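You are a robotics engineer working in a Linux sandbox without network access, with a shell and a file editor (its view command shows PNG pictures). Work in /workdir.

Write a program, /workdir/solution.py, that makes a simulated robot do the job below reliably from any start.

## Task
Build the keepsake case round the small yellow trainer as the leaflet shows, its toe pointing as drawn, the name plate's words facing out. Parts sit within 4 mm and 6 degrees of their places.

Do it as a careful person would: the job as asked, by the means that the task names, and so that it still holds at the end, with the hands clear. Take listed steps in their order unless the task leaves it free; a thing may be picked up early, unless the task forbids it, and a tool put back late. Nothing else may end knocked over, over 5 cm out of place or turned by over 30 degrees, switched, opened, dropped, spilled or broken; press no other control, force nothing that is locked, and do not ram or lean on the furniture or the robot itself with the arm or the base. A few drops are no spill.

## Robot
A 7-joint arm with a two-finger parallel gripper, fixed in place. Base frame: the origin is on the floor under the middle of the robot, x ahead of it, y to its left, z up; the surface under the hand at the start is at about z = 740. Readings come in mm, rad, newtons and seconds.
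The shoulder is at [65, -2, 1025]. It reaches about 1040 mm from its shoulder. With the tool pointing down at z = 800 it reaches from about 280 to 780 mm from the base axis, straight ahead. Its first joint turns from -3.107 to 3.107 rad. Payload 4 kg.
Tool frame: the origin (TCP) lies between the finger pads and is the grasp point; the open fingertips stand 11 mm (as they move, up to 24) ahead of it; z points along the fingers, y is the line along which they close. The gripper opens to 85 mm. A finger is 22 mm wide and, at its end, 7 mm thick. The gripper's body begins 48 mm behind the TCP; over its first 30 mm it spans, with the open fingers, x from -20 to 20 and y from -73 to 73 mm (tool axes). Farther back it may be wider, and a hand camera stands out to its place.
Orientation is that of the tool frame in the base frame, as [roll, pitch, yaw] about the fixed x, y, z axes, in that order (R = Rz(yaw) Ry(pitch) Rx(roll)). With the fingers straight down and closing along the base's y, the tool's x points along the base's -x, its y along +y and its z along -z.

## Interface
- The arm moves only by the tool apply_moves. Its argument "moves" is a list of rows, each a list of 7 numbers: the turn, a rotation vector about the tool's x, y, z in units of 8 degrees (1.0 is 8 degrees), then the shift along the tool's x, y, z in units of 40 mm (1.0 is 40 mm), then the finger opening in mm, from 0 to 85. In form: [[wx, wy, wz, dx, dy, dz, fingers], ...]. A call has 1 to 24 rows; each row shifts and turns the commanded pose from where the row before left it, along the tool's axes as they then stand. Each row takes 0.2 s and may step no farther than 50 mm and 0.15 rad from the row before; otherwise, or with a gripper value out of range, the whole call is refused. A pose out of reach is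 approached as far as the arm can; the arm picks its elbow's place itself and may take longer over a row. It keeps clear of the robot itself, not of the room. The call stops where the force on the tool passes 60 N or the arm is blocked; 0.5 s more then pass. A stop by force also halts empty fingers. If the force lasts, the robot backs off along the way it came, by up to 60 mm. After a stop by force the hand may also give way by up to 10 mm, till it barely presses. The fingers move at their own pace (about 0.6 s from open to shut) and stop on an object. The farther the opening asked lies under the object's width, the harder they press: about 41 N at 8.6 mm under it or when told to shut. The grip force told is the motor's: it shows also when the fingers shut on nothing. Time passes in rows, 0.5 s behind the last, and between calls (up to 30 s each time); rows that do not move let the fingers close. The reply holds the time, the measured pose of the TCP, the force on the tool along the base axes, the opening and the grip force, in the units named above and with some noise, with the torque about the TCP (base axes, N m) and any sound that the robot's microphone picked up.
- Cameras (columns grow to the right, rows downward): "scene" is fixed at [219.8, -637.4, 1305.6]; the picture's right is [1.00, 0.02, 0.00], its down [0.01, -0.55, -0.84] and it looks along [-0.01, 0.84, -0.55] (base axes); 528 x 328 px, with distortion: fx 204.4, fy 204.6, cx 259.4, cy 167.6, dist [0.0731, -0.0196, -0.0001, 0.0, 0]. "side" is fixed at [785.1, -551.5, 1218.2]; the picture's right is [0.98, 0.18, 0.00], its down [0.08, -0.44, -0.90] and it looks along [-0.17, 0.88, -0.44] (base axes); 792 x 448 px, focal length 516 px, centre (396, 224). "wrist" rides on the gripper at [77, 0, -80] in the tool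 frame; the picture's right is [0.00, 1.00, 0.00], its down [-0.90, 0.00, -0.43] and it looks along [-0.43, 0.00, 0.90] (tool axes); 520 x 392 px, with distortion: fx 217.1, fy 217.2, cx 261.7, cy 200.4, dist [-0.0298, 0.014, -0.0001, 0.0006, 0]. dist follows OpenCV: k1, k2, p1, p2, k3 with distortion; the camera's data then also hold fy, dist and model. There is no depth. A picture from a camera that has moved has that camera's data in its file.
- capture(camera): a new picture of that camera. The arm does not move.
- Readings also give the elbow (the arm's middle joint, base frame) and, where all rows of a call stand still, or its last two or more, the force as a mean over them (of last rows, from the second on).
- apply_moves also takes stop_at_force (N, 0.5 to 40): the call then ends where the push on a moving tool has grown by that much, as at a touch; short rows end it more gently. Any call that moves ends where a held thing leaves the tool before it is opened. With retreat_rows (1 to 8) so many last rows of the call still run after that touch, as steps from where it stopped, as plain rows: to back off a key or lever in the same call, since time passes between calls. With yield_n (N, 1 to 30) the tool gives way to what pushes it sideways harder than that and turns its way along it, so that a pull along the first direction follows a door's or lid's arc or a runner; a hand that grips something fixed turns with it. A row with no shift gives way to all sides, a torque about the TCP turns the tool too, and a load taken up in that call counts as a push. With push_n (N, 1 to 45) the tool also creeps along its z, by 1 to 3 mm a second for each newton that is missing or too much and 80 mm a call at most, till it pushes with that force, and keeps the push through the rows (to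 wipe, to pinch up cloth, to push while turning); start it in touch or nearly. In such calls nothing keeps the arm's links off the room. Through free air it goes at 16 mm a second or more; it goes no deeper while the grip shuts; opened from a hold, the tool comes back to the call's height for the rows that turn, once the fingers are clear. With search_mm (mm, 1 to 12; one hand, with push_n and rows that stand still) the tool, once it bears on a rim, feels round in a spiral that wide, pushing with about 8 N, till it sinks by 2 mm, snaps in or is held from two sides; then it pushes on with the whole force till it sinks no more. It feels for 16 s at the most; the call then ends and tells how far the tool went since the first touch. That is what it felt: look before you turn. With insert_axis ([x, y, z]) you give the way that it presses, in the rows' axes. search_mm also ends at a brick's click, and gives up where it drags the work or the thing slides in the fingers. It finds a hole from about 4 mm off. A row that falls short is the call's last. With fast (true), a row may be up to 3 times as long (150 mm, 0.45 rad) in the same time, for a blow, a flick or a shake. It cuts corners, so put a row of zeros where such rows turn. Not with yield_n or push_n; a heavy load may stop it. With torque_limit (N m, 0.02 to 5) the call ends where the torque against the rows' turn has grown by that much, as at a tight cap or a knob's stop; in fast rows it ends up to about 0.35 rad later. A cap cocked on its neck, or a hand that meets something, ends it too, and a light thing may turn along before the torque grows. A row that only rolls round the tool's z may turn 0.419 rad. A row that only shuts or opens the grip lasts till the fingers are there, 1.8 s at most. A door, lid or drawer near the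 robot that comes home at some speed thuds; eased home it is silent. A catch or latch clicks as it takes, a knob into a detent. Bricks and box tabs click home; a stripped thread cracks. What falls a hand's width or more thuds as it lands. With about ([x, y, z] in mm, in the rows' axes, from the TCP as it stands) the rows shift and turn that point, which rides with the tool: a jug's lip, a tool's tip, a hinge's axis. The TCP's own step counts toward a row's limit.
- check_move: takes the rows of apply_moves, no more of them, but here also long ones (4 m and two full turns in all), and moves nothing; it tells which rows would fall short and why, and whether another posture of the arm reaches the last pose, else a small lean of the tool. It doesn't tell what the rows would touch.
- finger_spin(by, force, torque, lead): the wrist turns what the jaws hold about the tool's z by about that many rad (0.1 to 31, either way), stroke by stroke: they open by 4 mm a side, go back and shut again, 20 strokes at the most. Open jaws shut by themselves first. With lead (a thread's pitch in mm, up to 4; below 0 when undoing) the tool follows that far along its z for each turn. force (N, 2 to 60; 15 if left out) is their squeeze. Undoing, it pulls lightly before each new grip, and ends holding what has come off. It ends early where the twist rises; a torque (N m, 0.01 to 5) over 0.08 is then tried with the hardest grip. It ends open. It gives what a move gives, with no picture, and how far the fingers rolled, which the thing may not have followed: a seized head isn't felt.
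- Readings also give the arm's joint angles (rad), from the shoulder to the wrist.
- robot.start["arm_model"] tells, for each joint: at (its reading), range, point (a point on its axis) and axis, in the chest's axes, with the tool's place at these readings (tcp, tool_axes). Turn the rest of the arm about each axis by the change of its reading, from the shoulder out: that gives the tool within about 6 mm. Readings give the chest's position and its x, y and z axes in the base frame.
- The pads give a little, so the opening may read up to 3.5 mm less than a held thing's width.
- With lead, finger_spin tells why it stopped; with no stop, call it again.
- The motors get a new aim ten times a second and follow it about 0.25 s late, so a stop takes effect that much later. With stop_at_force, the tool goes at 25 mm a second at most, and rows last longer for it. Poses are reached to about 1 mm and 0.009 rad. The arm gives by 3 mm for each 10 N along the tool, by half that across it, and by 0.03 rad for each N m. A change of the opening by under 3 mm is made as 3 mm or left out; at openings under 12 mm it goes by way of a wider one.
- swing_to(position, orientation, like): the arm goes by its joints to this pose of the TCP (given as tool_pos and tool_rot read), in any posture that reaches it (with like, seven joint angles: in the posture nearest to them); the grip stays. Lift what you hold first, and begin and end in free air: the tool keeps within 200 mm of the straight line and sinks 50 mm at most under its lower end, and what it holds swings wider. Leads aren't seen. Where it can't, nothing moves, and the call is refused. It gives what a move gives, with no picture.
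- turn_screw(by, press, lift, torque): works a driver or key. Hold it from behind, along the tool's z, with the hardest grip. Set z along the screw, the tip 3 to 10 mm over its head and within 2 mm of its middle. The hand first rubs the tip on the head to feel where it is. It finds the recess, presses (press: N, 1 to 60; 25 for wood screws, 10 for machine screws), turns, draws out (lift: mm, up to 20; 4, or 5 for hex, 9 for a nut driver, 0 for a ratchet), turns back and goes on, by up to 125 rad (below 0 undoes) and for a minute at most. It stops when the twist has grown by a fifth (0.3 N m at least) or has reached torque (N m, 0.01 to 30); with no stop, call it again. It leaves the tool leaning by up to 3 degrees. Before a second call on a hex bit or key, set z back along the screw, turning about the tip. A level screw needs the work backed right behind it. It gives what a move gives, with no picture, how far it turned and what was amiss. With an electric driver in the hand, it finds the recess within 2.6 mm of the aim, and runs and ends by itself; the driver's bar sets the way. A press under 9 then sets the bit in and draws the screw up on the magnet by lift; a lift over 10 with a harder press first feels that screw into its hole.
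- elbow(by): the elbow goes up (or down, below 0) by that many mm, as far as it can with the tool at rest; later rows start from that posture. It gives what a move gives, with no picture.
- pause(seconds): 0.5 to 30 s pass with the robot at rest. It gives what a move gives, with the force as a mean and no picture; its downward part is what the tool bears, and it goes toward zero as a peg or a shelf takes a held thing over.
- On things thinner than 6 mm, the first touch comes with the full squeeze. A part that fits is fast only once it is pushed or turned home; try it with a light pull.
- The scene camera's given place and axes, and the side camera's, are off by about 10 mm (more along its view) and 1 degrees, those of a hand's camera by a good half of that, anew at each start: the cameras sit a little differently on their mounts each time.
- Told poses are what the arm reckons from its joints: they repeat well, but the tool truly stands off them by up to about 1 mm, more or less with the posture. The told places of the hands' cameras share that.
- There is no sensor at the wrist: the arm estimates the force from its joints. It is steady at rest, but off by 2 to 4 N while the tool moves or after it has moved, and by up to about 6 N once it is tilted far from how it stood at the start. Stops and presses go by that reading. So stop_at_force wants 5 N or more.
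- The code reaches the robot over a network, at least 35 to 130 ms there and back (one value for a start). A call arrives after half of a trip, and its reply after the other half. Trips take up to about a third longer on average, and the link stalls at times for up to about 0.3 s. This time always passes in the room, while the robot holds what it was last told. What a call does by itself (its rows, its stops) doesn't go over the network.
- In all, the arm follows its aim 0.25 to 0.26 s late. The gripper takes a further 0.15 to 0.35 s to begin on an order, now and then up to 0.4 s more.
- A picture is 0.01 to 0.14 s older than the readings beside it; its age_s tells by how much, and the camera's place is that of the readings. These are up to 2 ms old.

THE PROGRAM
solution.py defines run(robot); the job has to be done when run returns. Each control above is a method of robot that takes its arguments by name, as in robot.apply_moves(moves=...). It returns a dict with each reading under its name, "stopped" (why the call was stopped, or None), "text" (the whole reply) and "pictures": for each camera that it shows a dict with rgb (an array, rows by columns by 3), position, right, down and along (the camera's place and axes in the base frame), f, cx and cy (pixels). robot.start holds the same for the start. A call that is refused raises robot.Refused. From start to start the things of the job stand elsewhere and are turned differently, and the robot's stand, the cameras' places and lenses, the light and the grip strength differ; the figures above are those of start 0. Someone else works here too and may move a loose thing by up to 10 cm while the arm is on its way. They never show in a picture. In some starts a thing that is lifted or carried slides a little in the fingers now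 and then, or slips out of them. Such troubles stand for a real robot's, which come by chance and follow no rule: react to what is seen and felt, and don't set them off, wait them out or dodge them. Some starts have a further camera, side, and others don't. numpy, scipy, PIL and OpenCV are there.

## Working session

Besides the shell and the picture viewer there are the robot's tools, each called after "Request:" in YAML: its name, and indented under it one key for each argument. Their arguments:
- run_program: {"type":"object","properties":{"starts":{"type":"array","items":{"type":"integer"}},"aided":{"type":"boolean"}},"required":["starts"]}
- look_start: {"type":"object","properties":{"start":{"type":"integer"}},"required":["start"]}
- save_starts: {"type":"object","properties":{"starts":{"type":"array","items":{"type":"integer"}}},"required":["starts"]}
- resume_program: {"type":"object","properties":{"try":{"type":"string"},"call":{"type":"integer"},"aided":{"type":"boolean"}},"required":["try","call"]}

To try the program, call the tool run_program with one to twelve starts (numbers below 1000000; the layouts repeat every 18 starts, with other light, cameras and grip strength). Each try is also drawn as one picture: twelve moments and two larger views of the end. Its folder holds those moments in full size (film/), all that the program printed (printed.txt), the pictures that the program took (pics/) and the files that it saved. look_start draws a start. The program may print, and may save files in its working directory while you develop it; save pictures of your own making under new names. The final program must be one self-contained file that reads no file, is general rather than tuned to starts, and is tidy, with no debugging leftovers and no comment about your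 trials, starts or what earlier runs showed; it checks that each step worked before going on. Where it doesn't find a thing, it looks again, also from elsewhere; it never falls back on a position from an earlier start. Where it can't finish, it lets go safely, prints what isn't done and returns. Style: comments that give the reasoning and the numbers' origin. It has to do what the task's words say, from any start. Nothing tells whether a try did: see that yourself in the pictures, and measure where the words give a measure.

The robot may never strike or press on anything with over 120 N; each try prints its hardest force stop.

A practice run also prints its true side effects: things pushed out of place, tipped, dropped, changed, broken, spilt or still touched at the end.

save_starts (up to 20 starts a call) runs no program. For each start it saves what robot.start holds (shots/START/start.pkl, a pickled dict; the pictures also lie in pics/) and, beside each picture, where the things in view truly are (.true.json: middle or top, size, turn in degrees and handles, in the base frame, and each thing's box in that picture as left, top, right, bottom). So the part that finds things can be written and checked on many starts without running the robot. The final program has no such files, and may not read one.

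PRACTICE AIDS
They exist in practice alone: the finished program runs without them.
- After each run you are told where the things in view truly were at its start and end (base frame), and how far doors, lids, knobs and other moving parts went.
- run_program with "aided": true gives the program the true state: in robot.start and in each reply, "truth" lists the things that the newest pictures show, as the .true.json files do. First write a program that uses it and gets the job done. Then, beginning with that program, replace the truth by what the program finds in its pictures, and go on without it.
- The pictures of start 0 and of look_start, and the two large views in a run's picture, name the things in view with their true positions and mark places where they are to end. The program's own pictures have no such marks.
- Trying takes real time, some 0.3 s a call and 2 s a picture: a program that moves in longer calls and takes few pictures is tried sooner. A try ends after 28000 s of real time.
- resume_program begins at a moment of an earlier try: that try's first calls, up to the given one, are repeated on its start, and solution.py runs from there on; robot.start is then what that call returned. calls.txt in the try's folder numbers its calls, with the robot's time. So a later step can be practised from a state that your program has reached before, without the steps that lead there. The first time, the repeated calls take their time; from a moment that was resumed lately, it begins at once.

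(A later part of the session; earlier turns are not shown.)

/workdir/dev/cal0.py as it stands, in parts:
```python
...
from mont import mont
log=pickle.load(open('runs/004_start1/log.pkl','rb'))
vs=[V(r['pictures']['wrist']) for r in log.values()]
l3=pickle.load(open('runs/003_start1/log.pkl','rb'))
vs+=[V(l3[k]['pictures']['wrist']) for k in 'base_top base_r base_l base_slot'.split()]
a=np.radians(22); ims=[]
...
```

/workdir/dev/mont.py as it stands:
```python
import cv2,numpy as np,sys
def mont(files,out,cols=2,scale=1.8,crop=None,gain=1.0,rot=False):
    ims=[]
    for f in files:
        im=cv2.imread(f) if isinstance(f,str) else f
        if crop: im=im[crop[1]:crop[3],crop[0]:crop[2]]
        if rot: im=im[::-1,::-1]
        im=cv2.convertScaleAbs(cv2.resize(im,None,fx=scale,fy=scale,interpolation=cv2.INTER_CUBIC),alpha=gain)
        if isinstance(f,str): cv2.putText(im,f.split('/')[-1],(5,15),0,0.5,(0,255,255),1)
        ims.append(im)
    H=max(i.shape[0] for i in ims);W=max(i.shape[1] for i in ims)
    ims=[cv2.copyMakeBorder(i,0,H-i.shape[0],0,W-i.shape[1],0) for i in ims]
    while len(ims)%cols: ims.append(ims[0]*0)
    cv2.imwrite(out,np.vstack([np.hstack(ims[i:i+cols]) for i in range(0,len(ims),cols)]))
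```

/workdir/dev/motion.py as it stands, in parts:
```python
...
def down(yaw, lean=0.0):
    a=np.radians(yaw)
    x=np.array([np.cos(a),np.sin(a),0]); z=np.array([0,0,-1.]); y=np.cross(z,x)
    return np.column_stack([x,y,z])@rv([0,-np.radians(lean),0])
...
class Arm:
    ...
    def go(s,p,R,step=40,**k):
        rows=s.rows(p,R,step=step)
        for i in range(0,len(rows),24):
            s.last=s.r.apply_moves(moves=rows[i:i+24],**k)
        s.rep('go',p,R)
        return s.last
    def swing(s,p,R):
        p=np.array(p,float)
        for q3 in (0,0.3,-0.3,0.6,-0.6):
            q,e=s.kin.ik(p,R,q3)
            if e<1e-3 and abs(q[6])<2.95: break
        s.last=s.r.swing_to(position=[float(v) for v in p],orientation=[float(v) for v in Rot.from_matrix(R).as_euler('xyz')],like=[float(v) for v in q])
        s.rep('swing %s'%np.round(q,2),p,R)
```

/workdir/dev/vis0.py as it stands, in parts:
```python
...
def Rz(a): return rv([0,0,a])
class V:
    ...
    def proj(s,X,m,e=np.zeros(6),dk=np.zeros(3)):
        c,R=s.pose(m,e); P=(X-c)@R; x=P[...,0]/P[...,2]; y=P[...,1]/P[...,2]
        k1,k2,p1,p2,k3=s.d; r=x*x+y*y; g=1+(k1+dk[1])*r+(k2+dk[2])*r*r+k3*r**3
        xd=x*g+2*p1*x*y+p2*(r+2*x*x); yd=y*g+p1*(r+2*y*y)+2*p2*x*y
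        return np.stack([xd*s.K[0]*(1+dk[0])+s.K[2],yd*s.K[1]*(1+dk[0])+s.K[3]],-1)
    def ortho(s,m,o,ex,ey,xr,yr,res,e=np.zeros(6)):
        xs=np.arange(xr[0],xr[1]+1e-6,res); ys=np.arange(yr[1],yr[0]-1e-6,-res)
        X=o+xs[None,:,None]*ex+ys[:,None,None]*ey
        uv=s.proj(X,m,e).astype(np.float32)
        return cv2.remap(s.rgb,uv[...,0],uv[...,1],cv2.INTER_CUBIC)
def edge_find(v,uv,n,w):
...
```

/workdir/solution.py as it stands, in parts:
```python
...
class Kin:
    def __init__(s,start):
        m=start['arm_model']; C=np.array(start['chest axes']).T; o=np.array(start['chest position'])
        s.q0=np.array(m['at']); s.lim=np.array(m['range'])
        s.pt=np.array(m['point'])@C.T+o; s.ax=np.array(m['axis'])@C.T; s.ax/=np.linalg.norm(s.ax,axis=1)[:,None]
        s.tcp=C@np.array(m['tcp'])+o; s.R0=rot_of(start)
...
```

View /workdir/pics/a.png

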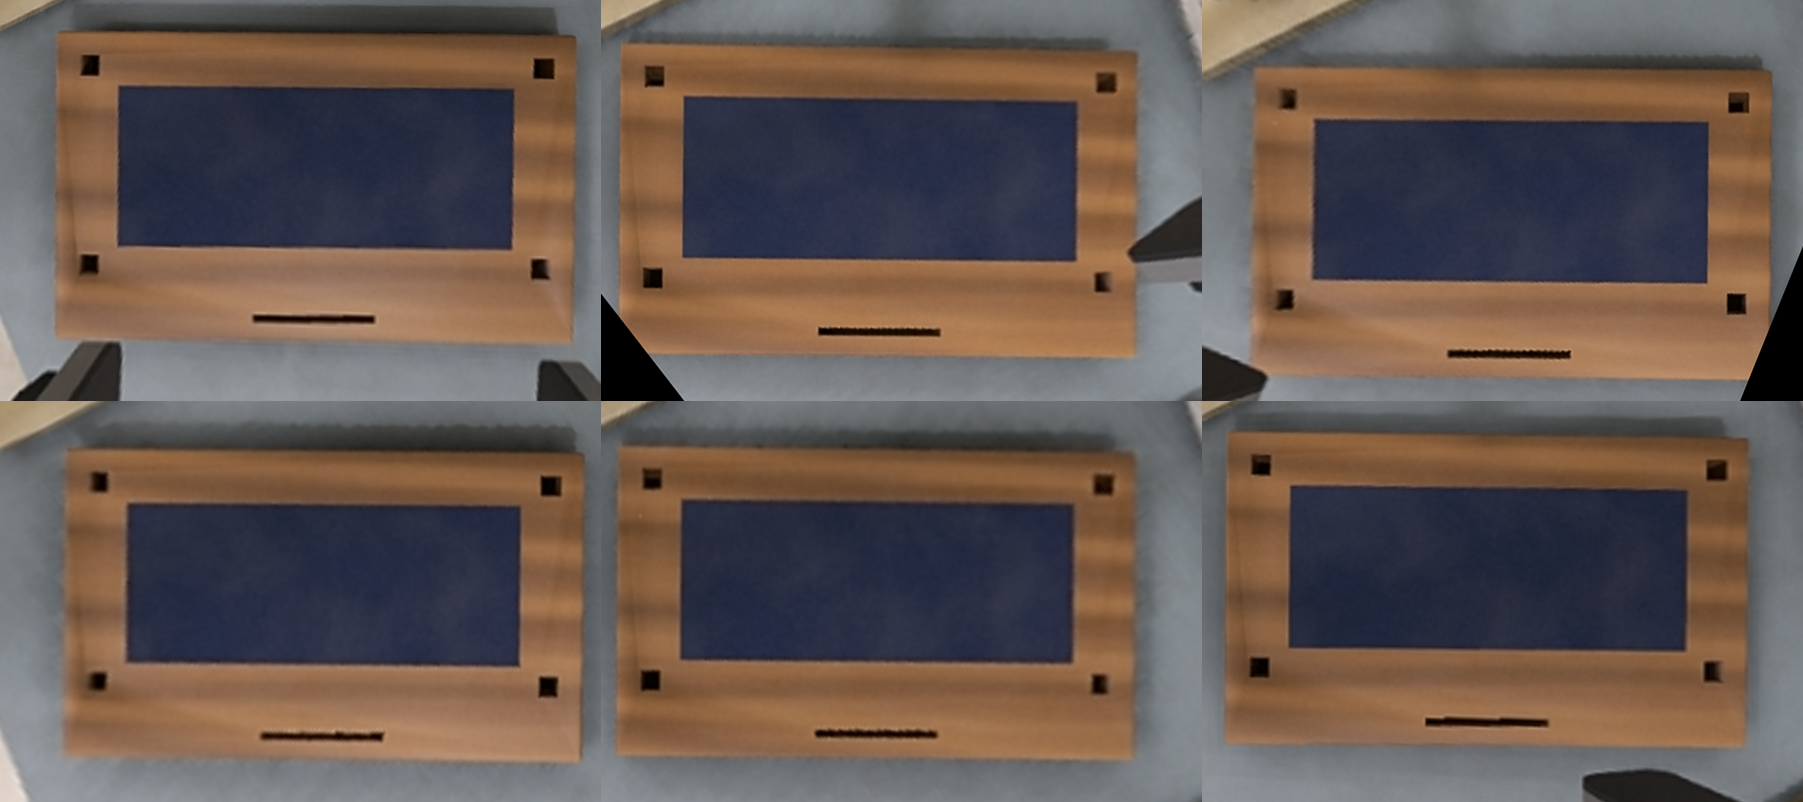

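```bash
cd /workdir; cat > dev/cal1.py <<'EOF'
import sys; sys.path.append('dev')
from vis0 import *
from mont import mont
np.set_printoptions(precision=2,suppress=True,linewidth=150)
log=pickle.load(open('runs/004_start1/log.pkl','rb'))
vs=[V(r['pictures']['wrist']) for r in log.values()]
l3=pickle.load(open('runs/003_start1/log.pkl','rb'))
vs+=[V(l3[k]['pictures']['wrist']) for k in 'base_top base_r base_l base_slot'.split()]
names='bx by bz yaw fx fy fz hx hy hw sy sx sw ox oy0 oy1 fcy'.split()
P0=np.array([444.3,228.3,760,np.radians(21.7),99,40,0.5,113,50,5,-76,30.5,2,129.5,-87,67,0])
def rect(x0,x1,y0,y1,z): 
    c=[(x0,y0,z),(x1,y0,z),(x1,y1,z),(x0,y1,z)]; return [(c[i],c[(i+1)%4]) for i in range(4)]
def segs(P):
    d=dict(zip(names,P)); S=rect(-d['fx'],d['fx'],d['fcy']-d['fy'],d['fcy']+d['fy'],d['fz'])
    for a in(-1,1):
        for b in(-1,1): S+=rect(a*113-d['hw'],a*113+d['hw'],b*d['hy']-d['hw'],b*d['hy']+d['hw'],0)
    S+=rect(-d['sx'],d['sx'],d['sy']-d['sw'],d['sy']+d['sw'],0)
    S+=rect(-d['ox'],d['ox'],d['oy0'],d['oy1'],0)
    return np.array(S)@Rz(d['yaw']).T+P[:3]
S=segs(P0); L=np.linalg.norm(S[:,1]-S[:,0],axis=1)
idx=np.concatenate([[i]*max(1,int(l/3)) for i,l in enumerate(L)]); fr=np.concatenate([np.linspace(2,l-2,max(1,int(l/3)))/l if l>6 else [0.5] for l in L])
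def pts(P):
    S=segs(P); return S[idx,0]+fr[:,None]*(S[idx,1]-S[idx,0]),(S[idx,1]-S[idx,0])/L[idx,None]
def unpack(x): return x[:6],x[6:9],x[9:9+len(P0)],x[9+len(P0):].reshape(-1,6)
x=np.r_[np.zeros(9),P0,np.zeros(6*len(vs))]
import itertools
for it,w in enumerate((14,8,4,2,1.5,1.5)):
    m,dk,P,E=unpack(x); X,T=pts(P); obs=[]
    for v,e in zip(vs,E):
        uv=v.proj(X,m,e,dk); t=v.proj(X+T,m,e,dk)-uv; t/=np.linalg.norm(t,axis=1)[:,None]; n=np.stack([t[:,1],-t[:,0]],1)
        off,ok,g=edge_find(v,uv,n,w)
        ok&=(uv[:,0]>5)&(uv[:,0]<515)&(uv[:,1]>5)&(uv[:,1]<360)&~((uv[:,1]>230)&((uv[:,0]<200)|(uv[:,0]>350)))
        if it<2: ok&=idx<4
        if it==2: ok&=(idx<4)|(idx>=24)
        obs.append((ok,(uv+off[:,None]*n)[ok],n[ok]))
    def res(x,split=False):
        m,dk,P,E=unpack(x); X,_=pts(P); r=[]
        for v,e,(ok,uv,n) in zip(vs,E,obs): r.append(((v.proj(X[ok],m,e,dk)-uv)*n).sum(1))
        if split: return r
        sg=np.r_[[5,5,5,.05],[3 if it>2 else .05]*13]; sg[6]=0.3
        return np.r_[np.concatenate(r)/0.4,(P-P0)/sg,(E/[.5,.5,.5,.001,.001,.001]).ravel(),dk/(1e-5 if len(sys.argv)<2 else 0.1)]
    x=least_squares(res,x,loss='soft_l1',x_scale='jac',max_nfev=8).x
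m,dk,P,E=unpack(x); print('mount',m[:3],np.degrees(m[3:]),'dk',dk*100); print({n:round(p,2) for n,p in zip(names,P)},np.degrees(P[3]))
for r,e,o in zip(res(x,True),E,obs): print(len(r),'mad %.2f'%np.median(abs(r)),e[:3],np.degrees(e[3:]))
R=np.concatenate(res(x,True)); I=np.concatenate([idx[o[0]] for o in obs]); print(np.array([np.median(R[I==i]) for i in range(len(L))]))
pickle.dump(m,open('dev/m1.pkl','wb')) if len(sys.argv)<2 else 0
EOF
time python3 dev/cal1.py; python3 dev/cal1.py free | head -3
```

```text
mount [-2.17  2.42  2.99] [-0.53 -0.24  0.03] dk [ 0.  0. -0.]
{'bx': np.float64(443.78), 'by': np.float64(228.18), 'bz': np.float64(758.85), 'yaw': np.float64(0.37), 'fx': np.float64(98.08), 'fy': np.float64(40.01), 'fz': np.float64(1.65), 'hx': np.float64(113.0), 'hy': np.float64(50.16), 'hw': np.float64(4.8), 'sy': np.float64(-76.3), 'sx': np.float64(30.48), 'sw': np.float64(1.83), 'ox': np.float64(129.69), 'oy0': np.float64(-87.85), 'oy1': np.float64(66.48), 'fcy': np.float64(-0.08)} 21.385408776840947
518 mad 0.16 [-3.52 -3.3  -0.06] [ 0.06  0.01 -0.08]
521 mad 0.09 [ 0.67 -4.53 -0.28] [ 0.11 -0.03  0.01]
461 mad 0.10 [2.92 0.23 0.56] [-0.02 -0.16  0.  ]
520 mad 0.14 [1.27 4.88 0.04] [-0.02 -0.13 -0.01]
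520 mad 0.09 [-3.26  4.76 -0.11] [ 0.03 -0.08 -0.01]
520 mad 0.11 [-6.19  0.51  0.01] [ 0.03 -0.12 -0.  ]
548 mad 0.10 [-5.7   0.72  0.55] [ 0.04 -0.1   0.01]
548 mad 0.08 [-0.17  5.17  0.45] [ 0.1 -0.   0. ]
548 mad 0.08 [4.16 0.33 0.41] [ 0.06 -0.03  0.02]
548 mad 0.10 [-0.27 -3.49  0.24] [-0.12  0.02 -0.01]
548 mad 0.17 [ 3.04 -2.28 -0.39] [0.06 0.06 0.01]
293 mad 0.19 [ 3.27 -3.86 -0.54] [ 0.07 -0.09 -0.02]
217 mad 0.21 [ 2.72 -1.68 -0.6 ] [ 0.02 -0.01 -0.06]
275 mad 0.17 [ 2.   -2.89 -0.5 ] [-0.03 -0.04 -0.01]
[-0.03  0.05 -0.01 -0.04 -0.06 -0.16  0.04 -0.61  0.12 -0.12  0.3  -0.44  0.32 -0.62  0.   -0.25  0.11  0.63  0.18 -0.27  0.04  0.06 -0.05 -0.05
  0.02 -0.05 -0.02  0.09]
mount [-2.72  2.48  2.36] [-0.59 -0.29 -0.03] dk [ 0.44  0.61 -0.34]
{'bx': np.float64(443.75), 'by': np.float64(228.29), 'bz': np.float64(757.98), 'yaw': np.float64(0.37), 'fx': np.float64(98.14), 'fy': np.float64(40.03), 'fz': np.float64(1.43), 'hx': np.float64(113.0), 'hy': np.float64(50.13), 'hw': np.float64(4.81), 'sy': np.float64(-76.25), 'sx': np.float64(30.47), 'sw': np.float64(1.83), 'ox': np.float64(129.55), 'oy0': np.float64(-87.73), 'oy1': np.float64(66.45), 'fcy': np.float64(-0.06)} 21.428423100718305
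529 mad 0.17 [-4.16 -3.18 -0.44] [ 0.25 -0.21  0.  ]
real	0m7.318s
user	0m10.150s
sys	0m0.320s
```

```bash
cd /workdir; cat >> dev/vis0.py <<'EOF'
def gn(res,x,nprior,iters=4,scale=1.0):
    for _ in range(iters):
        r=res(x); J=np.empty((len(r),len(x)))
        for i in range(len(x)):
            d=np.zeros(len(x)); d[i]=1e-6; J[:,i]=(res(x+d)-r)/1e-6
        w=1/(1+(r/scale)**2); w[len(r)-nprior:]=1
        H=J.T@(J*w[:,None]); x=x-np.linalg.solve(H,J.T@(w*r))
    return x,np.sqrt(np.diag(np.linalg.inv(H)))
EOF
sed -i "s/x=least_squares(res,x,loss='soft_l1',x_scale='jac',max_nfev=8).x/x,sd=gn(res,x,len(x)-6,scale=w)/; s/{n:round(p,2) for n,p in zip(names,P)}/{n:round(float(p),2) for n,p in zip(names,P)}/" dev/cal1.py; python3 dev/cal1.py; python3 dev/cal1.py free | head -8
```

```text
mount [-7.18  4.42  4.5 ] [-0.53 -0.01 -0.38] dk [0. 0. 0.]
{'bx': 444.45, 'by': 227.57, 'bz': 758.32, 'yaw': 0.38, 'fx': 98.08, 'fy': 40.0, 'fz': 1.63, 'hx': 113.0, 'hy': 50.14, 'hw': 4.8, 'sy': -76.25, 'sx': 30.5, 'sw': 1.83, 'ox': 129.7, 'oy0': -87.79, 'oy1': 66.46, 'fcy': -0.07} 21.855592659948716
532 mad 0.16 [ 0.22 -0.13 -0.14] [ 0.05 -0.02 -0.04]
522 mad 0.09 [-0.2  -0.23 -0.36] [ 0.05 -0.03  0.01]
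522 mad 0.08 [-0.19 -0.21 -0.01] [ 0.04 -0.03  0.01]
523 mad 0.15 [-0.2   0.09 -0.07] [-0.01 -0.07  0.  ]
519 mad 0.09 [-0.03 -0.1  -0.23] [ 0.03 -0.06 -0.02]
522 mad 0.12 [-0.21 -0.1  -0.19] [ 0.02 -0.05 -0.01]
548 mad 0.10 [0.1  0.19 0.37] [ 0.02 -0.07  0.01]
548 mad 0.09 [0.31 0.24 0.45] [ 0.02 -0.04  0.  ]
548 mad 0.07 [ 0.11 -0.    0.37] [ 0.02 -0.02  0.02]
548 mad 0.10 [0.26 0.1  0.14] [-0.01 -0.02  0.  ]
548 mad 0.16 [0.1  0.13 0.07] [0.04 0.02 0.03]
293 mad 0.19 [ 0.11 -0.25 -0.11] [ 0.02 -0.06 -0.01]
218 mad 0.23 [ 0.22  0.13 -0.1 ] [ 0.02 -0.03 -0.01]
303 mad 0.17 [-0.61  0.14 -0.17] [-0.07 -0.08  0.02]
[-0.03  0.05 -0.01 -0.05 -0.08 -0.11  0.04 -0.56  0.11 -0.15  0.34 -0.45  0.31 -0.8  -0.   -0.22  0.15  0.64  0.17 -0.23  0.05  0.15 -0.06 -0.08
  0.03 -0.09 -0.01  0.09]
mount [-7.24  4.56  3.83] [-0.51  0.01 -0.41] dk [ 0.16  0.22 -0.05]
{'bx': 444.46, 'by': 227.58, 'bz': 758.48, 'yaw': 0.38, 'fx': 98.08, 'fy': 40.01, 'fz': 1.65, 'hx': 113.0, 'hy': 50.14, 'hw': 4.8, 'sy': -76.27, 'sx': 30.51, 'sw': 1.83, 'ox': 129.69, 'oy0': -87.8, 'oy1': 66.47, 'fcy': -0.07} 21.884593977346828
532 mad 0.16 [ 0.23 -0.13 -0.16] [ 0.05 -0.02 -0.03]
523 mad 0.09 [-0.18 -0.23 -0.4 ] [ 0.05 -0.03  0.01]
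522 mad 0.08 [-0.18 -0.19 -0.04] [ 0.04 -0.03  0.01]
523 mad 0.15 [-0.21  0.11 -0.09] [-0.01 -0.07 -0.  ]
519 mad 0.09 [-0.03 -0.11 -0.27] [ 0.03 -0.05 -0.03]
522 mad 0.11 [-0.21 -0.11 -0.23] [ 0.01 -0.05 -0.01]
```

```bash
cd /workdir; sed -i "s/sg\[6\]=0.3/sg[6]=0.3; sg[2]=0.05/" dev/cal1.py; python3 dev/cal1.py | head -2; cat dev/motion.py > solution.py; cat >> solution.py <<'EOF'
def run(robot):
    a=Arm(robot); a.rep=lambda *k:None
    T={}
    for t in robot.start['truth']: T.setdefault(t['name'],[]).append(t)
    log={}
    def shot(name,cam='wrist'):
        a.last=robot.pause(seconds=0.5)
        r=robot.capture(camera=cam); r['last']=a.last; log[name]=r
        cv2.imwrite(name+'.png',r['pictures'][cam]['rgb'][...,::-1])
    def at(p,h,lean=0):
        p=np.array(p,float)
        if a.p[2]<950: a.go([*a.p[:2],960],a.R)
        a.swing([*p[:2],max(p[2],960)],down(h,lean))
        if p[2]<960: a.go(p,down(h,lean))
    def fr(t):
        y=np.radians(t['yaw']); return np.array(t['centre']),np.array([np.cos(y),np.sin(y),0]),np.array([-np.sin(y),np.cos(y),0]),np.array([0,0,1.])
    w=T['case back wall'][0]; c,ex,ey,ez=fr(w); hw=w['yaw']
    for i,(u,v,z,h) in enumerate([(0,-60,150,0),(0,-60,150,90),(0,-100,110,-90),(-120,-30,90,0),(70,-30,90,0),(-60,-130,90,0),(-60,-130,90,-90),(70,-130,90,-90),(0,-70,90,-60),(-113,0,85,-90),(113,0,85,-90),(0,-80,300,0)]):
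        at(c+ex*u+ey*v+ez*z,hw+h); shot(f'rack{i}')
    P=T['grooved post']; c,ex,ey,ez=fr(P[0]); hp=P[0]['yaw']
    for i,(u,v,z,h) in enumerate([(60,30,300,90),(0,0,85,0),(0,0,85,90),(0,0,85,180),(0,0,85,-90),(30,-30,85,-90),(30,-50,85,135),(30,110,90,0),(30,110,90,90),(30,110,90,180)]):
        at(c+ex*u+ey*v+ez*z,hp+h); shot(f'board{i}')
    l=T['oak case lid'][0]; cl,lx,ly,_=fr(l)
    for i,h in enumerate((0,90,-90)):
        at(cl-[110,0,0]+ez*150,h); shot(f'lid{i}')
    # post
    at(c+ez*100,hp+90); a.grip=45; a.go(c+ez*100,down(hp+90)); a.go(c+ez*45,down(hp+90)); shot('post_open')
    a.grip=0; a.last=robot.apply_moves(moves=[[0,0,0,0,0,0,0]]); print(a.last['text']); shot('post_grip')
    a.go(c+ez*75,down(hp+90),step=5); print(a.last['text']); shot('post_up')
    a.go(c+ez*160,down(hp+90))
    a.swing([600,-480,1120],down(0)); shot('post_side','side'); print(a.last['text']); shot('post_far')
    a.swing([*c[:2],970],down(hp+90)); a.go(c+ez*75,down(hp+90)); a.go(c+ez*75,down(hp+90))
    a.go(c+ez*40,down(hp+90),step=5,stop_at_force=8); print(a.last['text'])
    a.grip=45; a.last=robot.apply_moves(moves=[[0,0,0,0,0,0,45]])
    a.go(c+ez*160,down(hp+90))
    # lid
    R=down(l['yaw'],-20)
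    at(cl+ez*100,l['yaw'],-20); a.go(cl+ez*20,R); shot('lid_open')
    a.grip=0; a.last=robot.apply_moves(moves=[[0,0,0,0,0,0,0]]); print(a.last['text'])
    a.go(cl+ez*60,R,step=8); shot('lid_up'); print(a.last['text']); a.go(cl+ez*200,R,step=20)
    a.swing([620,-380,1290],down(-90,-45)); shot('lid_side','side'); print(a.last['text']); shot('lid_far')
    pickle.dump(log,open('log.pkl','wb'))
EOF
```

```text
mount [-7.2   5.02  2.95] [-0.53  0.   -0.4 ] dk [0. 0. 0.]
{'bx': 444.55, 'by': 227.61, 'bz': 760.0, 'yaw': 0.38, 'fx': 98.08, 'fy': 40.01, 'fz': 1.62, 'hx': 113.0, 'hy': 50.14, 'hw': 4.8, 'sy': -76.25, 'sx': 30.5, 'sw': 1.83, 'ox': 129.7, 'oy0': -87.79, 'oy1': 66.46, 'fcy': -0.07} 21.876942112931452
```

Request:
run_program:
  starts: [1]
  aided: true

```text
start 1: the program crashed; ended at 240 s after 133 calls; force stops 0; side effects: kc post0 is still touched; picture: runs/005_start1/film.png
truly, at the start (base frame, mm): oak case base middle [448.0, 219.0, 750.0], turned 22.0 degrees; case back wall middle [228.0, 447.0, 809.0], turned 49.0 degrees; grooved post middle [543.0, -5.0, 809.0], turned -37.0 degrees; grooved post middle [591.0, -41.0, 809.0], turned -37.0 degrees; small yellow trainer middle [646.0, 81.0, 785.0], turned 53.0 degrees; short pane middle [286.0, 303.0, 799.0], turned 49.0 degrees; short pane middle [378.0, 408.0, 799.0], turned 49.0 degrees; long pane middle [279.0, 402.0, 799.0], turned 49.0 degrees; name plate middle [535.0, -65.0, 764.0], turned -37.0 degrees; oak case lid middle [805.0, -52.0, 767.0], turned 11.0 degrees; pane rack middle [281.0, 400.0, 753.0], turned -41.0 degrees; leaflet middle [665.0, 410.0, 873.0], turned -47.0 degrees; case lid board middle [672.0, -8.0, 752.0], turned -37.0 degrees
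truly, at the end (base frame, mm): oak case base middle [448.0, 219.0, 750.0], turned 22.0 degrees; case back wall middle [228.0, 447.0, 809.0], turned 49.0 degrees; grooved post middle [543.0, -6.0, 925.0], turned -37.0 degrees; grooved post middle [591.0, -41.0, 809.0], turned -37.0 degrees; small yellow trainer middle [646.0, 81.0, 785.0], turned 53.0 degrees; short pane middle [286.0, 303.0, 799.0], turned 49.0 degrees; short pane middle [378.0, 408.0, 799.0], turned 49.0 degrees; long pane middle [279.0, 402.0, 799.0], turned 49.0 degrees; name plate middle [535.0, -65.0, 764.0], turned -37.0 degrees; oak case lid middle [805.0, -52.0, 767.0], turned 11.0 degrees; case lid board middle [672.0, -8.0, 752.0], turned -37.0 degrees
clock: 233.7
tool_pos: [543.2, -5.0, 854.6]
tool_rot: [3.14, 0.0, 0.925]
wrist_force: [-0.6, -0.6, -0.7]
mean force: [-0.72, -0.74, -0.42]
ft_torque: [0.14, -0.29, -0.17]
finger_gap: 17.9
finger_force: 42.9
joint angles: [-0.026, 0.618, -0.023, 1.658, 0.021, 0.864, 0.92]
elbow: [303.9, -12.1, 1368.3]
joints allow a turn about the tool's z of: [4.887, -2.967]
chest position: [0.1, 0.0, 1024.9]
chest axes: [[1.0, 0.0, 0.0], [0.0, 1.0, 0.0], [0.0, 0.0, 1.0]]
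clock: 236.7
tool_pos: [543.0, -5.1, 883.4]
tool_rot: [3.14, 0.0, 0.925]
wrist_force: [0.0, -1.5, -0.4]
ft_torque: [0.28, -0.09, -0.05]
finger_gap: 17.9
finger_force: 42.7
joint angles: [-0.03, 0.574, -0.026, 1.625, 0.021, 0.939, 0.92]
elbow: [288.2, -12.0, 1377.9]
joints allow a turn about the tool's z of: [4.887, -2.967]
chest position: [0.1, 0.0, 1024.9]
chest axes: [[1.0, 0.0, 0.0], [0.0, 1.0, 0.0], [0.0, 0.0, 1.0]]
Traceback (most recent call last):
  File "solution.py", line 95, in run
    a.swing([600,-480,1120],down(0)); shot('post_side','side'); print(a.last['text']); shot('post_far')
    ~~~~~~~^^^^^^^^^^^^^^^^^^^^^^^^^
  File "solution.py", line 63, in swing
    s.last=s.r.swing_to(position=[float(v) for v in p],orientation=[float(v) for v in Rot.from_matrix(R).as_euler('xyz')],like=[float(v) for v in q])
           ~~~~~~~~~~~~^^^^^^^^^^^^^^^^^^^^^^^^^^^^^^^^^^^^^^^^^^^^^^^^^^^^^^^^^^^^^^^^^^^^^^^^^^^^^^^^^^^^^^^^^^^^^^^^^^^^^^^^^^^^^^^^^^^^^^^^^^^^^^
Refused: it found no way there; nothing moved
```

```bash
cd /workdir; tail -3 runs/005_start1/calls.txt; ls runs/005_start1/pics | tail -4; python3 - <<'EOF'
import pickle
d=pickle.load(open('shots/1/start.pkl','rb')); d={k:d[k] for k in ('arm_model','chest axes','chest position','tool_rot')}
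s=open('solution.py').read()
head=s[:s.index("    w=T['case back wall']")]
head=head.replace("    for t in robot.start['truth']: T.setdefault(t['name'],[]).append(t)\n","    print(robot.start.keys()); a.kin=Kin(%r); a.grip=0\n"%d)
body='''
    c=np.array([543,-5,809.]); ez=np.array([0,0,1.]); hp=-37; cl=np.array([805,-52,767.])
    shot('post_far')
    a.go([560,-60,1050],down(20)); a.go([620,-380,1080],down(0)); shot('post_side','side')
    a.go([560,-60,1050],down(20))
    a.swing([*c[:2],970],down(hp+90)); a.go(c+ez*75,down(hp+90))
    a.go(c+ez*40,down(hp+90),step=5,stop_at_force=8); print(a.last['text'][:250])
    a.grip=45; a.last=robot.apply_moves(moves=[[0,0,0,0,0,0,45]])
    a.go(c+ez*160,down(hp+90))
    R=down(11,-20)
    a.go(cl+ez*190,R); a.go(cl+ez*20,R); shot('lid_open')
    a.grip=0; a.last=robot.apply_moves(moves=[[0,0,0,0,0,0,0]]); print(a.last['text'][:250])
    a.go(cl+ez*60,R,step=8); shot('lid_up'); print(a.last['text'][:250]); a.go(cl+ez*200,R,step=20)
    a.go([700,-250,1200],down(-40,-30),step=15)
    a.go([660,-400,1290],down(-90,-50),step=15); shot('lid_side','side'); print(a.last['text'][:250]); shot('lid_far')
    pickle.dump(log,open('log.pkl','wb'))
'''
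open('solution.py','w').write(head+body)
EOF
```

```text
130 237.8 s pause
131 237.9 s capture
132 239.3 s apply_moves
153_wrist.json
153_wrist.png
156_wrist.json
156_wrist.png
```

Request:
resume_program:
  try: "005_start1"
  call: 132
  aided: true

```text
start 1: the program ran to its end; ended at 280 s after 27 calls; force stops 0; side effects: kc lid is still touched; picture: runs/006_start1/film.png
truly, at the start (base frame, mm): oak case base middle [448.0, 219.0, 750.0], turned 22.0 degrees; case back wall middle [228.0, 447.0, 809.0], turned 49.0 degrees; grooved post middle [543.0, -5.0, 809.0], turned -37.0 degrees; grooved post middle [591.0, -41.0, 809.0], turned -37.0 degrees; small yellow trainer middle [646.0, 81.0, 785.0], turned 53.0 degrees; short pane middle [286.0, 303.0, 799.0], turned 49.0 degrees; short pane middle [378.0, 408.0, 799.0], turned 49.0 degrees; long pane middle [279.0, 402.0, 799.0], turned 49.0 degrees; name plate middle [535.0, -65.0, 764.0], turned -37.0 degrees; oak case lid middle [805.0, -52.0, 767.0], turned 11.0 degrees; pane rack middle [281.0, 400.0, 753.0], turned -41.0 degrees; leaflet middle [665.0, 410.0, 873.0], turned -47.0 degrees; case lid board middle [672.0, -8.0, 752.0], turned -37.0 degrees
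truly, at the end (base frame, mm): oak case base middle [448.0, 219.0, 750.0], turned 22.0 degrees; case back wall middle [228.0, 447.0, 809.0], turned 49.0 degrees; grooved post middle [543.0, -5.0, 809.0], turned -37.0 degrees; grooved post middle [591.0, -41.0, 809.0], turned -37.0 degrees; small yellow trainer middle [646.0, 81.0, 785.0], turned 53.0 degrees; short pane middle [286.0, 303.0, 799.0], turned 49.0 degrees; short pane middle [378.0, 408.0, 799.0], turned 49.0 degrees; long pane middle [279.0, 402.0, 799.0], turned 49.0 degrees; name plate middle [535.0, -65.0, 764.0], turned -37.0 degrees; oak case lid middle [673.0, -358.0, 1237.0], turned -72.0 degrees
dict_keys(['stopped', 'text', 'clock', 'tool_pos', 'tool_rot', 'wrist_force', 'ft_torque', 'finger_gap', 'finger_force', 'joint angles', 'elbow', "joints allow a turn about the tool's z of", 'chest position', 'chest axes', 'truth', 'pictures', 'arm_model'])
clock: 255.6
tool_pos: [543.0, -4.7, 854.4]
tool_rot: [-3.141, 0.002, 0.923]
wrist_force: [0.1, -0.9, -0.4]
ft_torque: [0.19, 0.01, 0.12]
finger_gap: 17.9
finger_force: 43.3
joint angles: [-0.024, 0.62, -0.019, 1.658, 0.017, 0.866, 0.922]
elbow: [304
clock: 265.0
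tool_pos: [806.9, -52.7, 791.4]
tool_rot: [3.141, -0.358, 0.193]
wrist_force: [-0.9, -1.5, 4.8]
mean force: [-0.86, -1.06, 4.01]
ft_torque: [0.19, -0.27, 0.15]
finger_gap: 14.0
finger_force: 42.0
joint angles: [-0.094, 1.061, 0.052, 1.0,
clock: 267.8
tool_pos: [804.1, -51.0, 822.3]
tool_rot: [3.138, -0.344, 0.196]
wrist_force: [-0.8, -1.1, -2.2]
mean force: [-0.78, -1.14, -2.28]
ft_torque: [0.08, -0.23, 0.0]
finger_gap: 14.0
finger_force: 43.2
joint angles: [-0.077, 1.021, 0.087, 0.9
clock: 279.0
tool_pos: [671.6, -349.2, 1260.4]
tool_rot: [3.098, -0.765, -1.248]
wrist_force: [-0.4, -2.1, -2.0]
mean force: [-0.35, -2.13, -2.03]
ft_torque: [0.37, -0.13, -0.05]
finger_gap: 14.0
finger_force: 42.4
joint angles: [-0.239, 0.878, 0.632
```

```bash
cd /workdir; python3 -c "
import sys; sys.path.append('dev')
from mont import *
d='runs/006_start1/';e='runs/005_start1/'
mont([d+'post_side.png',d+'lid_side.png',e+'post_grip.png',e+'post_up.png',d+'lid_open.png',d+'lid_up.png'],'pics/a.png',gain=1.3,scale=1.1,cols=2)
"
```

```text
(no output)
```

View /workdir/pics/a.png

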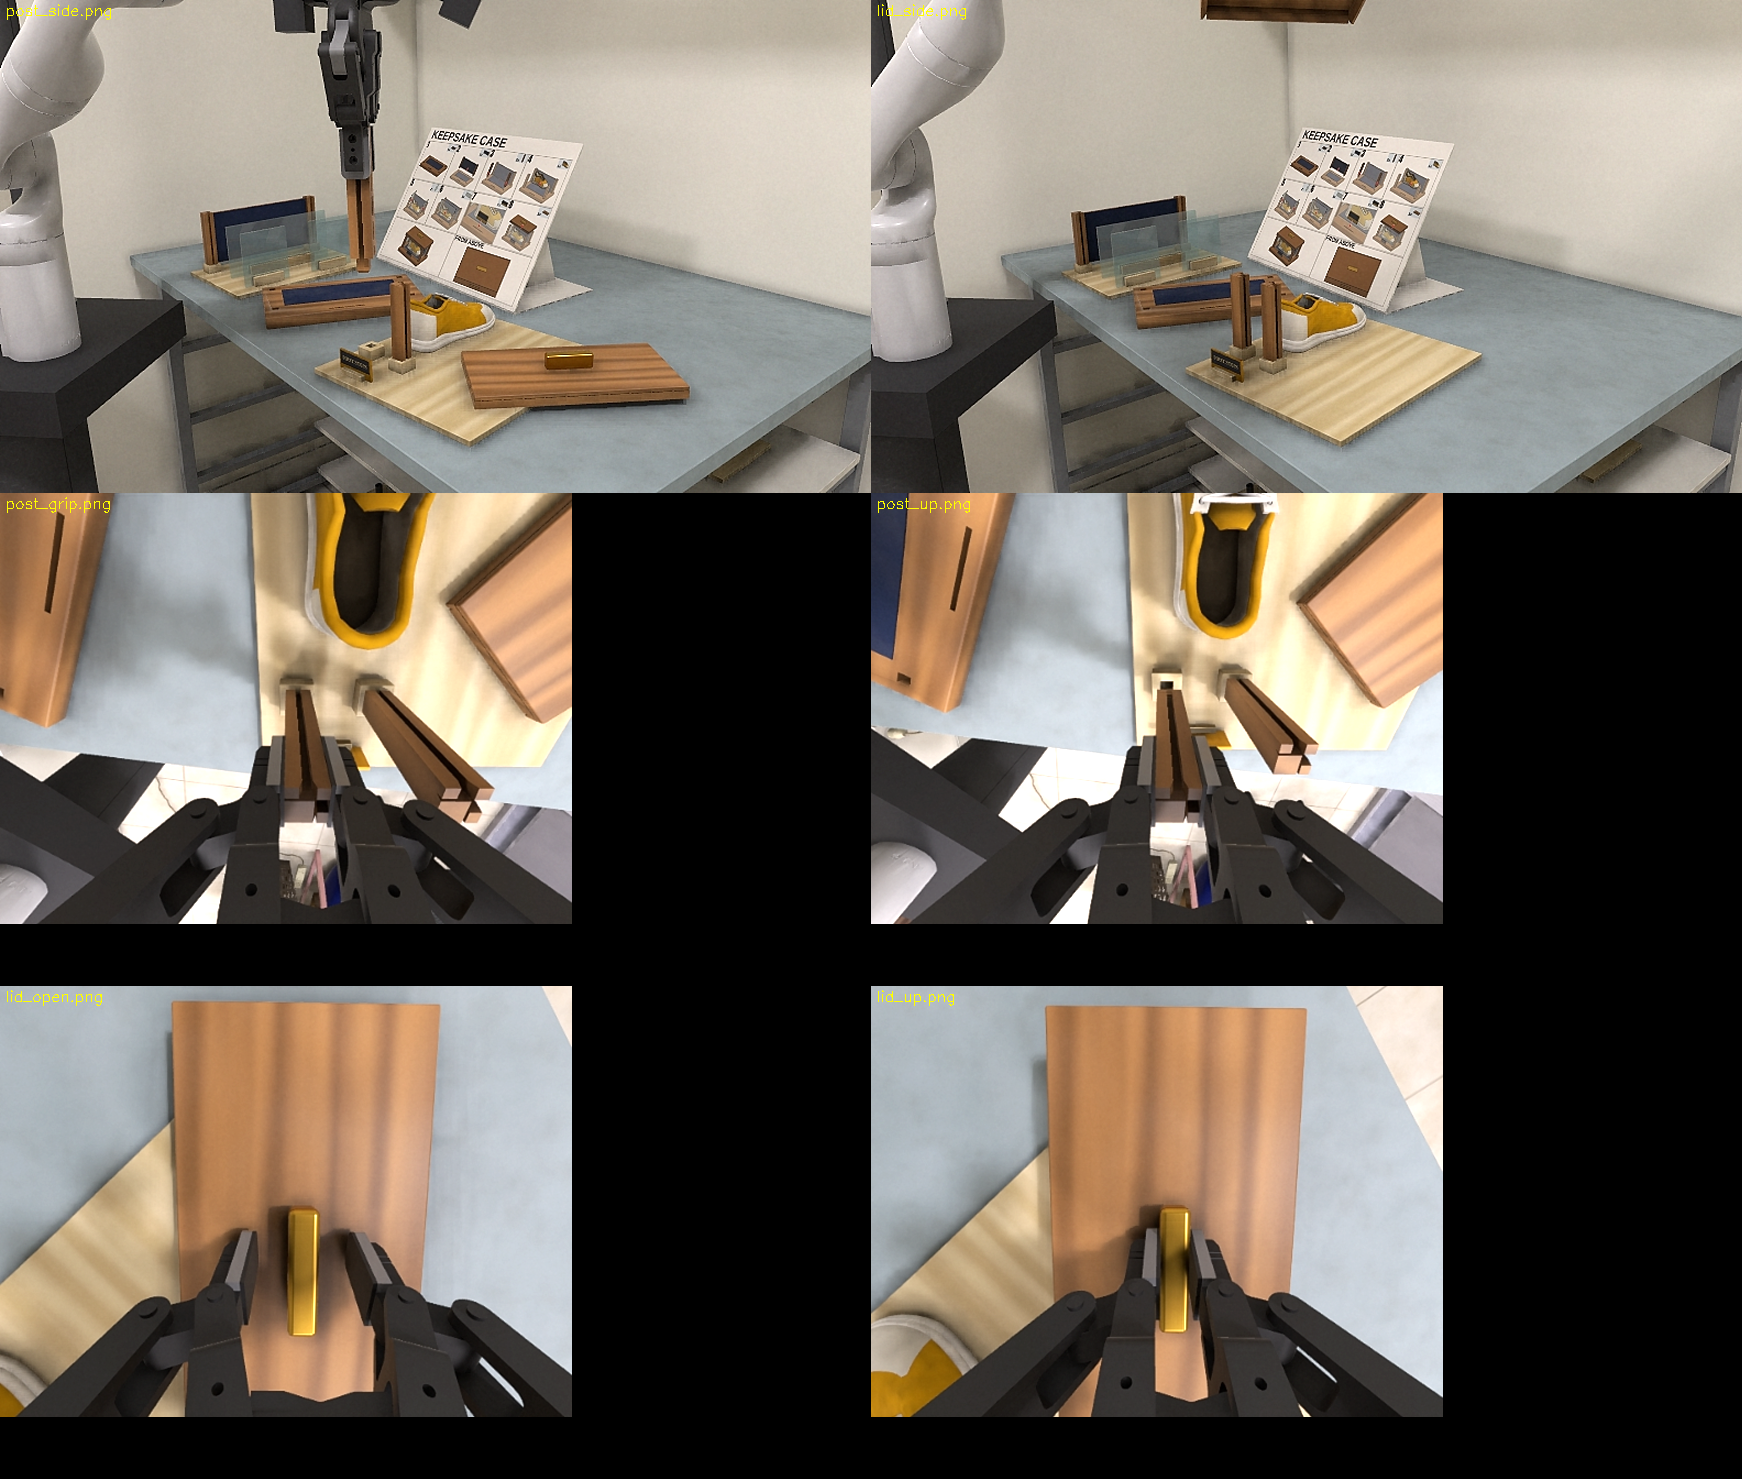

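```bash
cd /workdir; tail -2 runs/006_start1/calls.txt; cat dev/motion.py > solution.py; cat >> solution.py <<'EOF'
def run(robot):
    a=Arm(robot); a.grip=0; log={}
    def shot(name,cam='wrist'):
        a.last=robot.pause(seconds=0.5)
        r=robot.capture(camera=cam); r['last']=a.last; log[name]=r
        cv2.imwrite(name+'.png',r['pictures'][cam]['rgb'][...,::-1])
    a.go([640,-400,1080],down(-70,-80),step=15); shot('s0','side'); shot('w0')
    a.go([640,-500,1080],down(-70,-100),step=15); shot('s1','side'); shot('w1')
    a.go([640,-480,1080],down(-50,-70),step=15); shot('s2','side'); shot('w2')
    pickle.dump(log,open('log.pkl','wb'))
EOF
```

```text
158 280.2 s pause
159 280.4 s capture
```

Request:
resume_program:
  try: "006_start1"
  call: 159
  aided: true

```text
start 1: the program ran to its end; ended at 295 s after 15 calls; force stops 0; side effects: kc lid is still touched; picture: runs/007_start1/film.png
truly, at the start (base frame, mm): oak case base middle [448.0, 219.0, 750.0], turned 22.0 degrees; case back wall middle [228.0, 447.0, 809.0], turned 49.0 degrees; grooved post middle [543.0, -5.0, 809.0], turned -37.0 degrees; grooved post middle [591.0, -41.0, 809.0], turned -37.0 degrees; small yellow trainer middle [646.0, 81.0, 785.0], turned 53.0 degrees; short pane middle [286.0, 303.0, 799.0], turned 49.0 degrees; short pane middle [378.0, 408.0, 799.0], turned 49.0 degrees; long pane middle [279.0, 402.0, 799.0], turned 49.0 degrees; name plate middle [535.0, -65.0, 764.0], turned -37.0 degrees; oak case lid middle [805.0, -52.0, 767.0], turned 11.0 degrees; pane rack middle [281.0, 400.0, 753.0], turned -41.0 degrees; leaflet middle [665.0, 410.0, 873.0], turned -47.0 degrees; case lid board middle [672.0, -8.0, 752.0], turned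 -37.0 degrees
truly, at the end (base frame, mm): oak case base middle [448.0, 219.0, 750.0], turned 22.0 degrees; case back wall middle [228.0, 447.0, 809.0], turned 49.0 degrees; grooved post middle [543.0, -5.0, 809.0], turned -37.0 degrees; grooved post middle [591.0, -41.0, 809.0], turned -37.0 degrees; small yellow trainer middle [646.0, 81.0, 785.0], turned 53.0 degrees; short pane middle [286.0, 303.0, 799.0], turned 49.0 degrees; short pane middle [378.0, 408.0, 799.0], turned 49.0 degrees; long pane middle [279.0, 402.0, 799.0], turned 49.0 degrees; name plate middle [535.0, -65.0, 764.0], turned -37.0 degrees; oak case lid middle [651.0, -494.0, 1063.0], turned -50.0 degrees
go t=284.0 err [ 0.2  0.5 -0.2] [ 0.03 -0.04 -0.27] None [ 0.48  1.14  1.43  1.69  0.48  0.08 -1.64] [-2.6, -1.5, -0.9]
go t=288.6 err [1.1 0.4 0.3] [-0.11 -0.23  0.08] None [ 0.24  1.7   1.78  1.61  0.14 -0.13 -1.85] [-0.8, 0.5, 0.5]
go t=292.8 err [ 0.   0.2 -0.7] [-0.15  0.15  0.33] None [ 0.16  0.96  1.4   1.71  0.9  -0.56 -1.71] [-1.4, -0.9, -0.7]
```

```bash
cd /workdir; python3 -c "
import sys; sys.path.append('dev')
from mont import *
d='runs/007_start1/'
p=cv2.imread('runs/006_start1/post_side.png')[150:260,300:360]
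ims=[cv2.imread(d+f's{i}.png')[:330,100:520] for i in range(3)]+[cv2.resize(p,None,fx=3,fy=3,interpolation=cv2.INTER_CUBIC)]
mont(ims,'pics/a.png',gain=1.8,scale=1.8,cols=2)
"
```

```text
(no output)
```

View /workdir/pics/a.png

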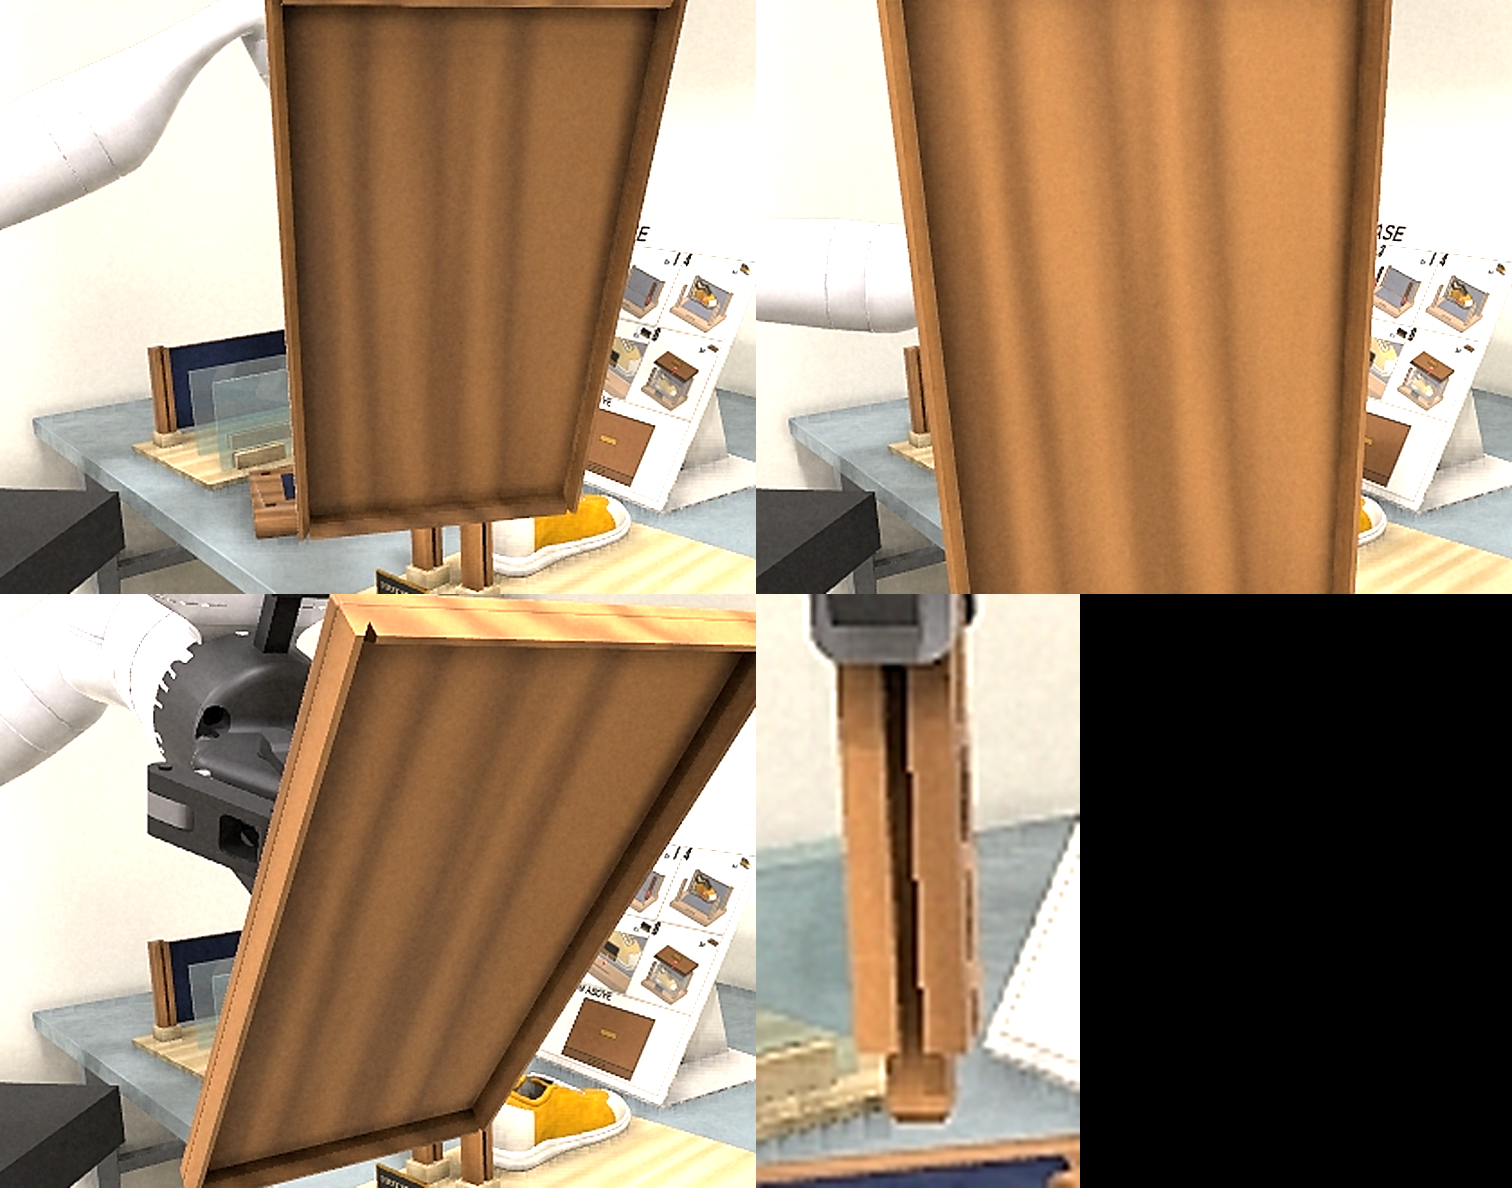

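```bash
cd /workdir; cat > dev/load5.py <<'EOF'
import sys; sys.path.append('dev')
from vis0 import *
from mont import mont
import glob,json
np.set_printoptions(precision=2,suppress=True,linewidth=150)
fs=sorted(glob.glob('runs/005_start1/pics/*_wrist.json'))[1:]
nm=[f'rack{i}' for i in range(12)]+[f'board{i}' for i in range(10)]+[f'lid{i}' for i in range(3)]+['post_open','post_grip','post_up']
assert len(fs)==len(nm)
VS={}
for n,f in zip(nm,fs):
    p=json.load(open(f)); p['rgb']=cv2.imread(f[:-5]+'.png')[...,::-1].copy(); VS[n]=V(p)
m=pickle.load(open('dev/m1.pkl','rb'))
def grid(im,xr,yr,res,step):
    im=im[...,::-1].copy()
    for x in np.arange(np.ceil(xr[0]/step)*step,xr[1],step):
        u=int(round((x-xr[0])/res)); cv2.line(im,(u,0),(u,8),(0,255,0)); cv2.line(im,(u,im.shape[0]-8),(u,im.shape[0]),(0,255,0)); cv2.putText(im,'%g'%x,(u-8,20),0,0.35,(0,255,0))
        for y in np.arange(np.ceil(yr[0]/step)*step,yr[1],step): cv2.circle(im,(u,int(round((yr[1]-y)/res))),1,(0,255,0),-1)
    for y in np.arange(np.ceil(yr[0]/step)*step,yr[1],step):
        v=int(round((yr[1]-y)/res)); cv2.line(im,(0,v),(8,v),(0,255,0)); cv2.putText(im,'%g'%y,(10,v+4),0,0.35,(0,255,0))
    return im
def O(n,o,yaw,xr,yr,res,step,vert=False):
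    R=Rz(np.radians(yaw)); return grid(VS[n].ortho(m,np.array(o,float),R[:,0],R[:,2 if vert else 1],xr,yr,res),xr,yr,res,step)
EOF
cat > dev/t.py <<'EOF'
from load5 import *
ims=[O(f'board{i}',[543,-5,867],-37,(-15,15),(-15,15),0.08,5) for i in (1,2,3,4)]
R=Rz(np.radians(49)); c=np.array([228,447,867])
ims+=[O(n,c+R[:,0]*u,49,(-15,15),(-15,15),0.08,5) for n,u in (('rack3',-113),('rack9',-113),('rack10',113),('rack4',113))]
mont(ims,'pics/a.png',cols=4,scale=1,gain=1.4)
mont([VS[n].rgb[...,::-1].copy() for n in 'rack0 rack1 rack2 rack5 rack6 rack7 rack8 rack11 board0 board4 board6 board7'.split()],'pics/b.png',cols=4,scale=0.92,gain=1.2)
EOF
python3 dev/t.py
```

```text
(no output)
```

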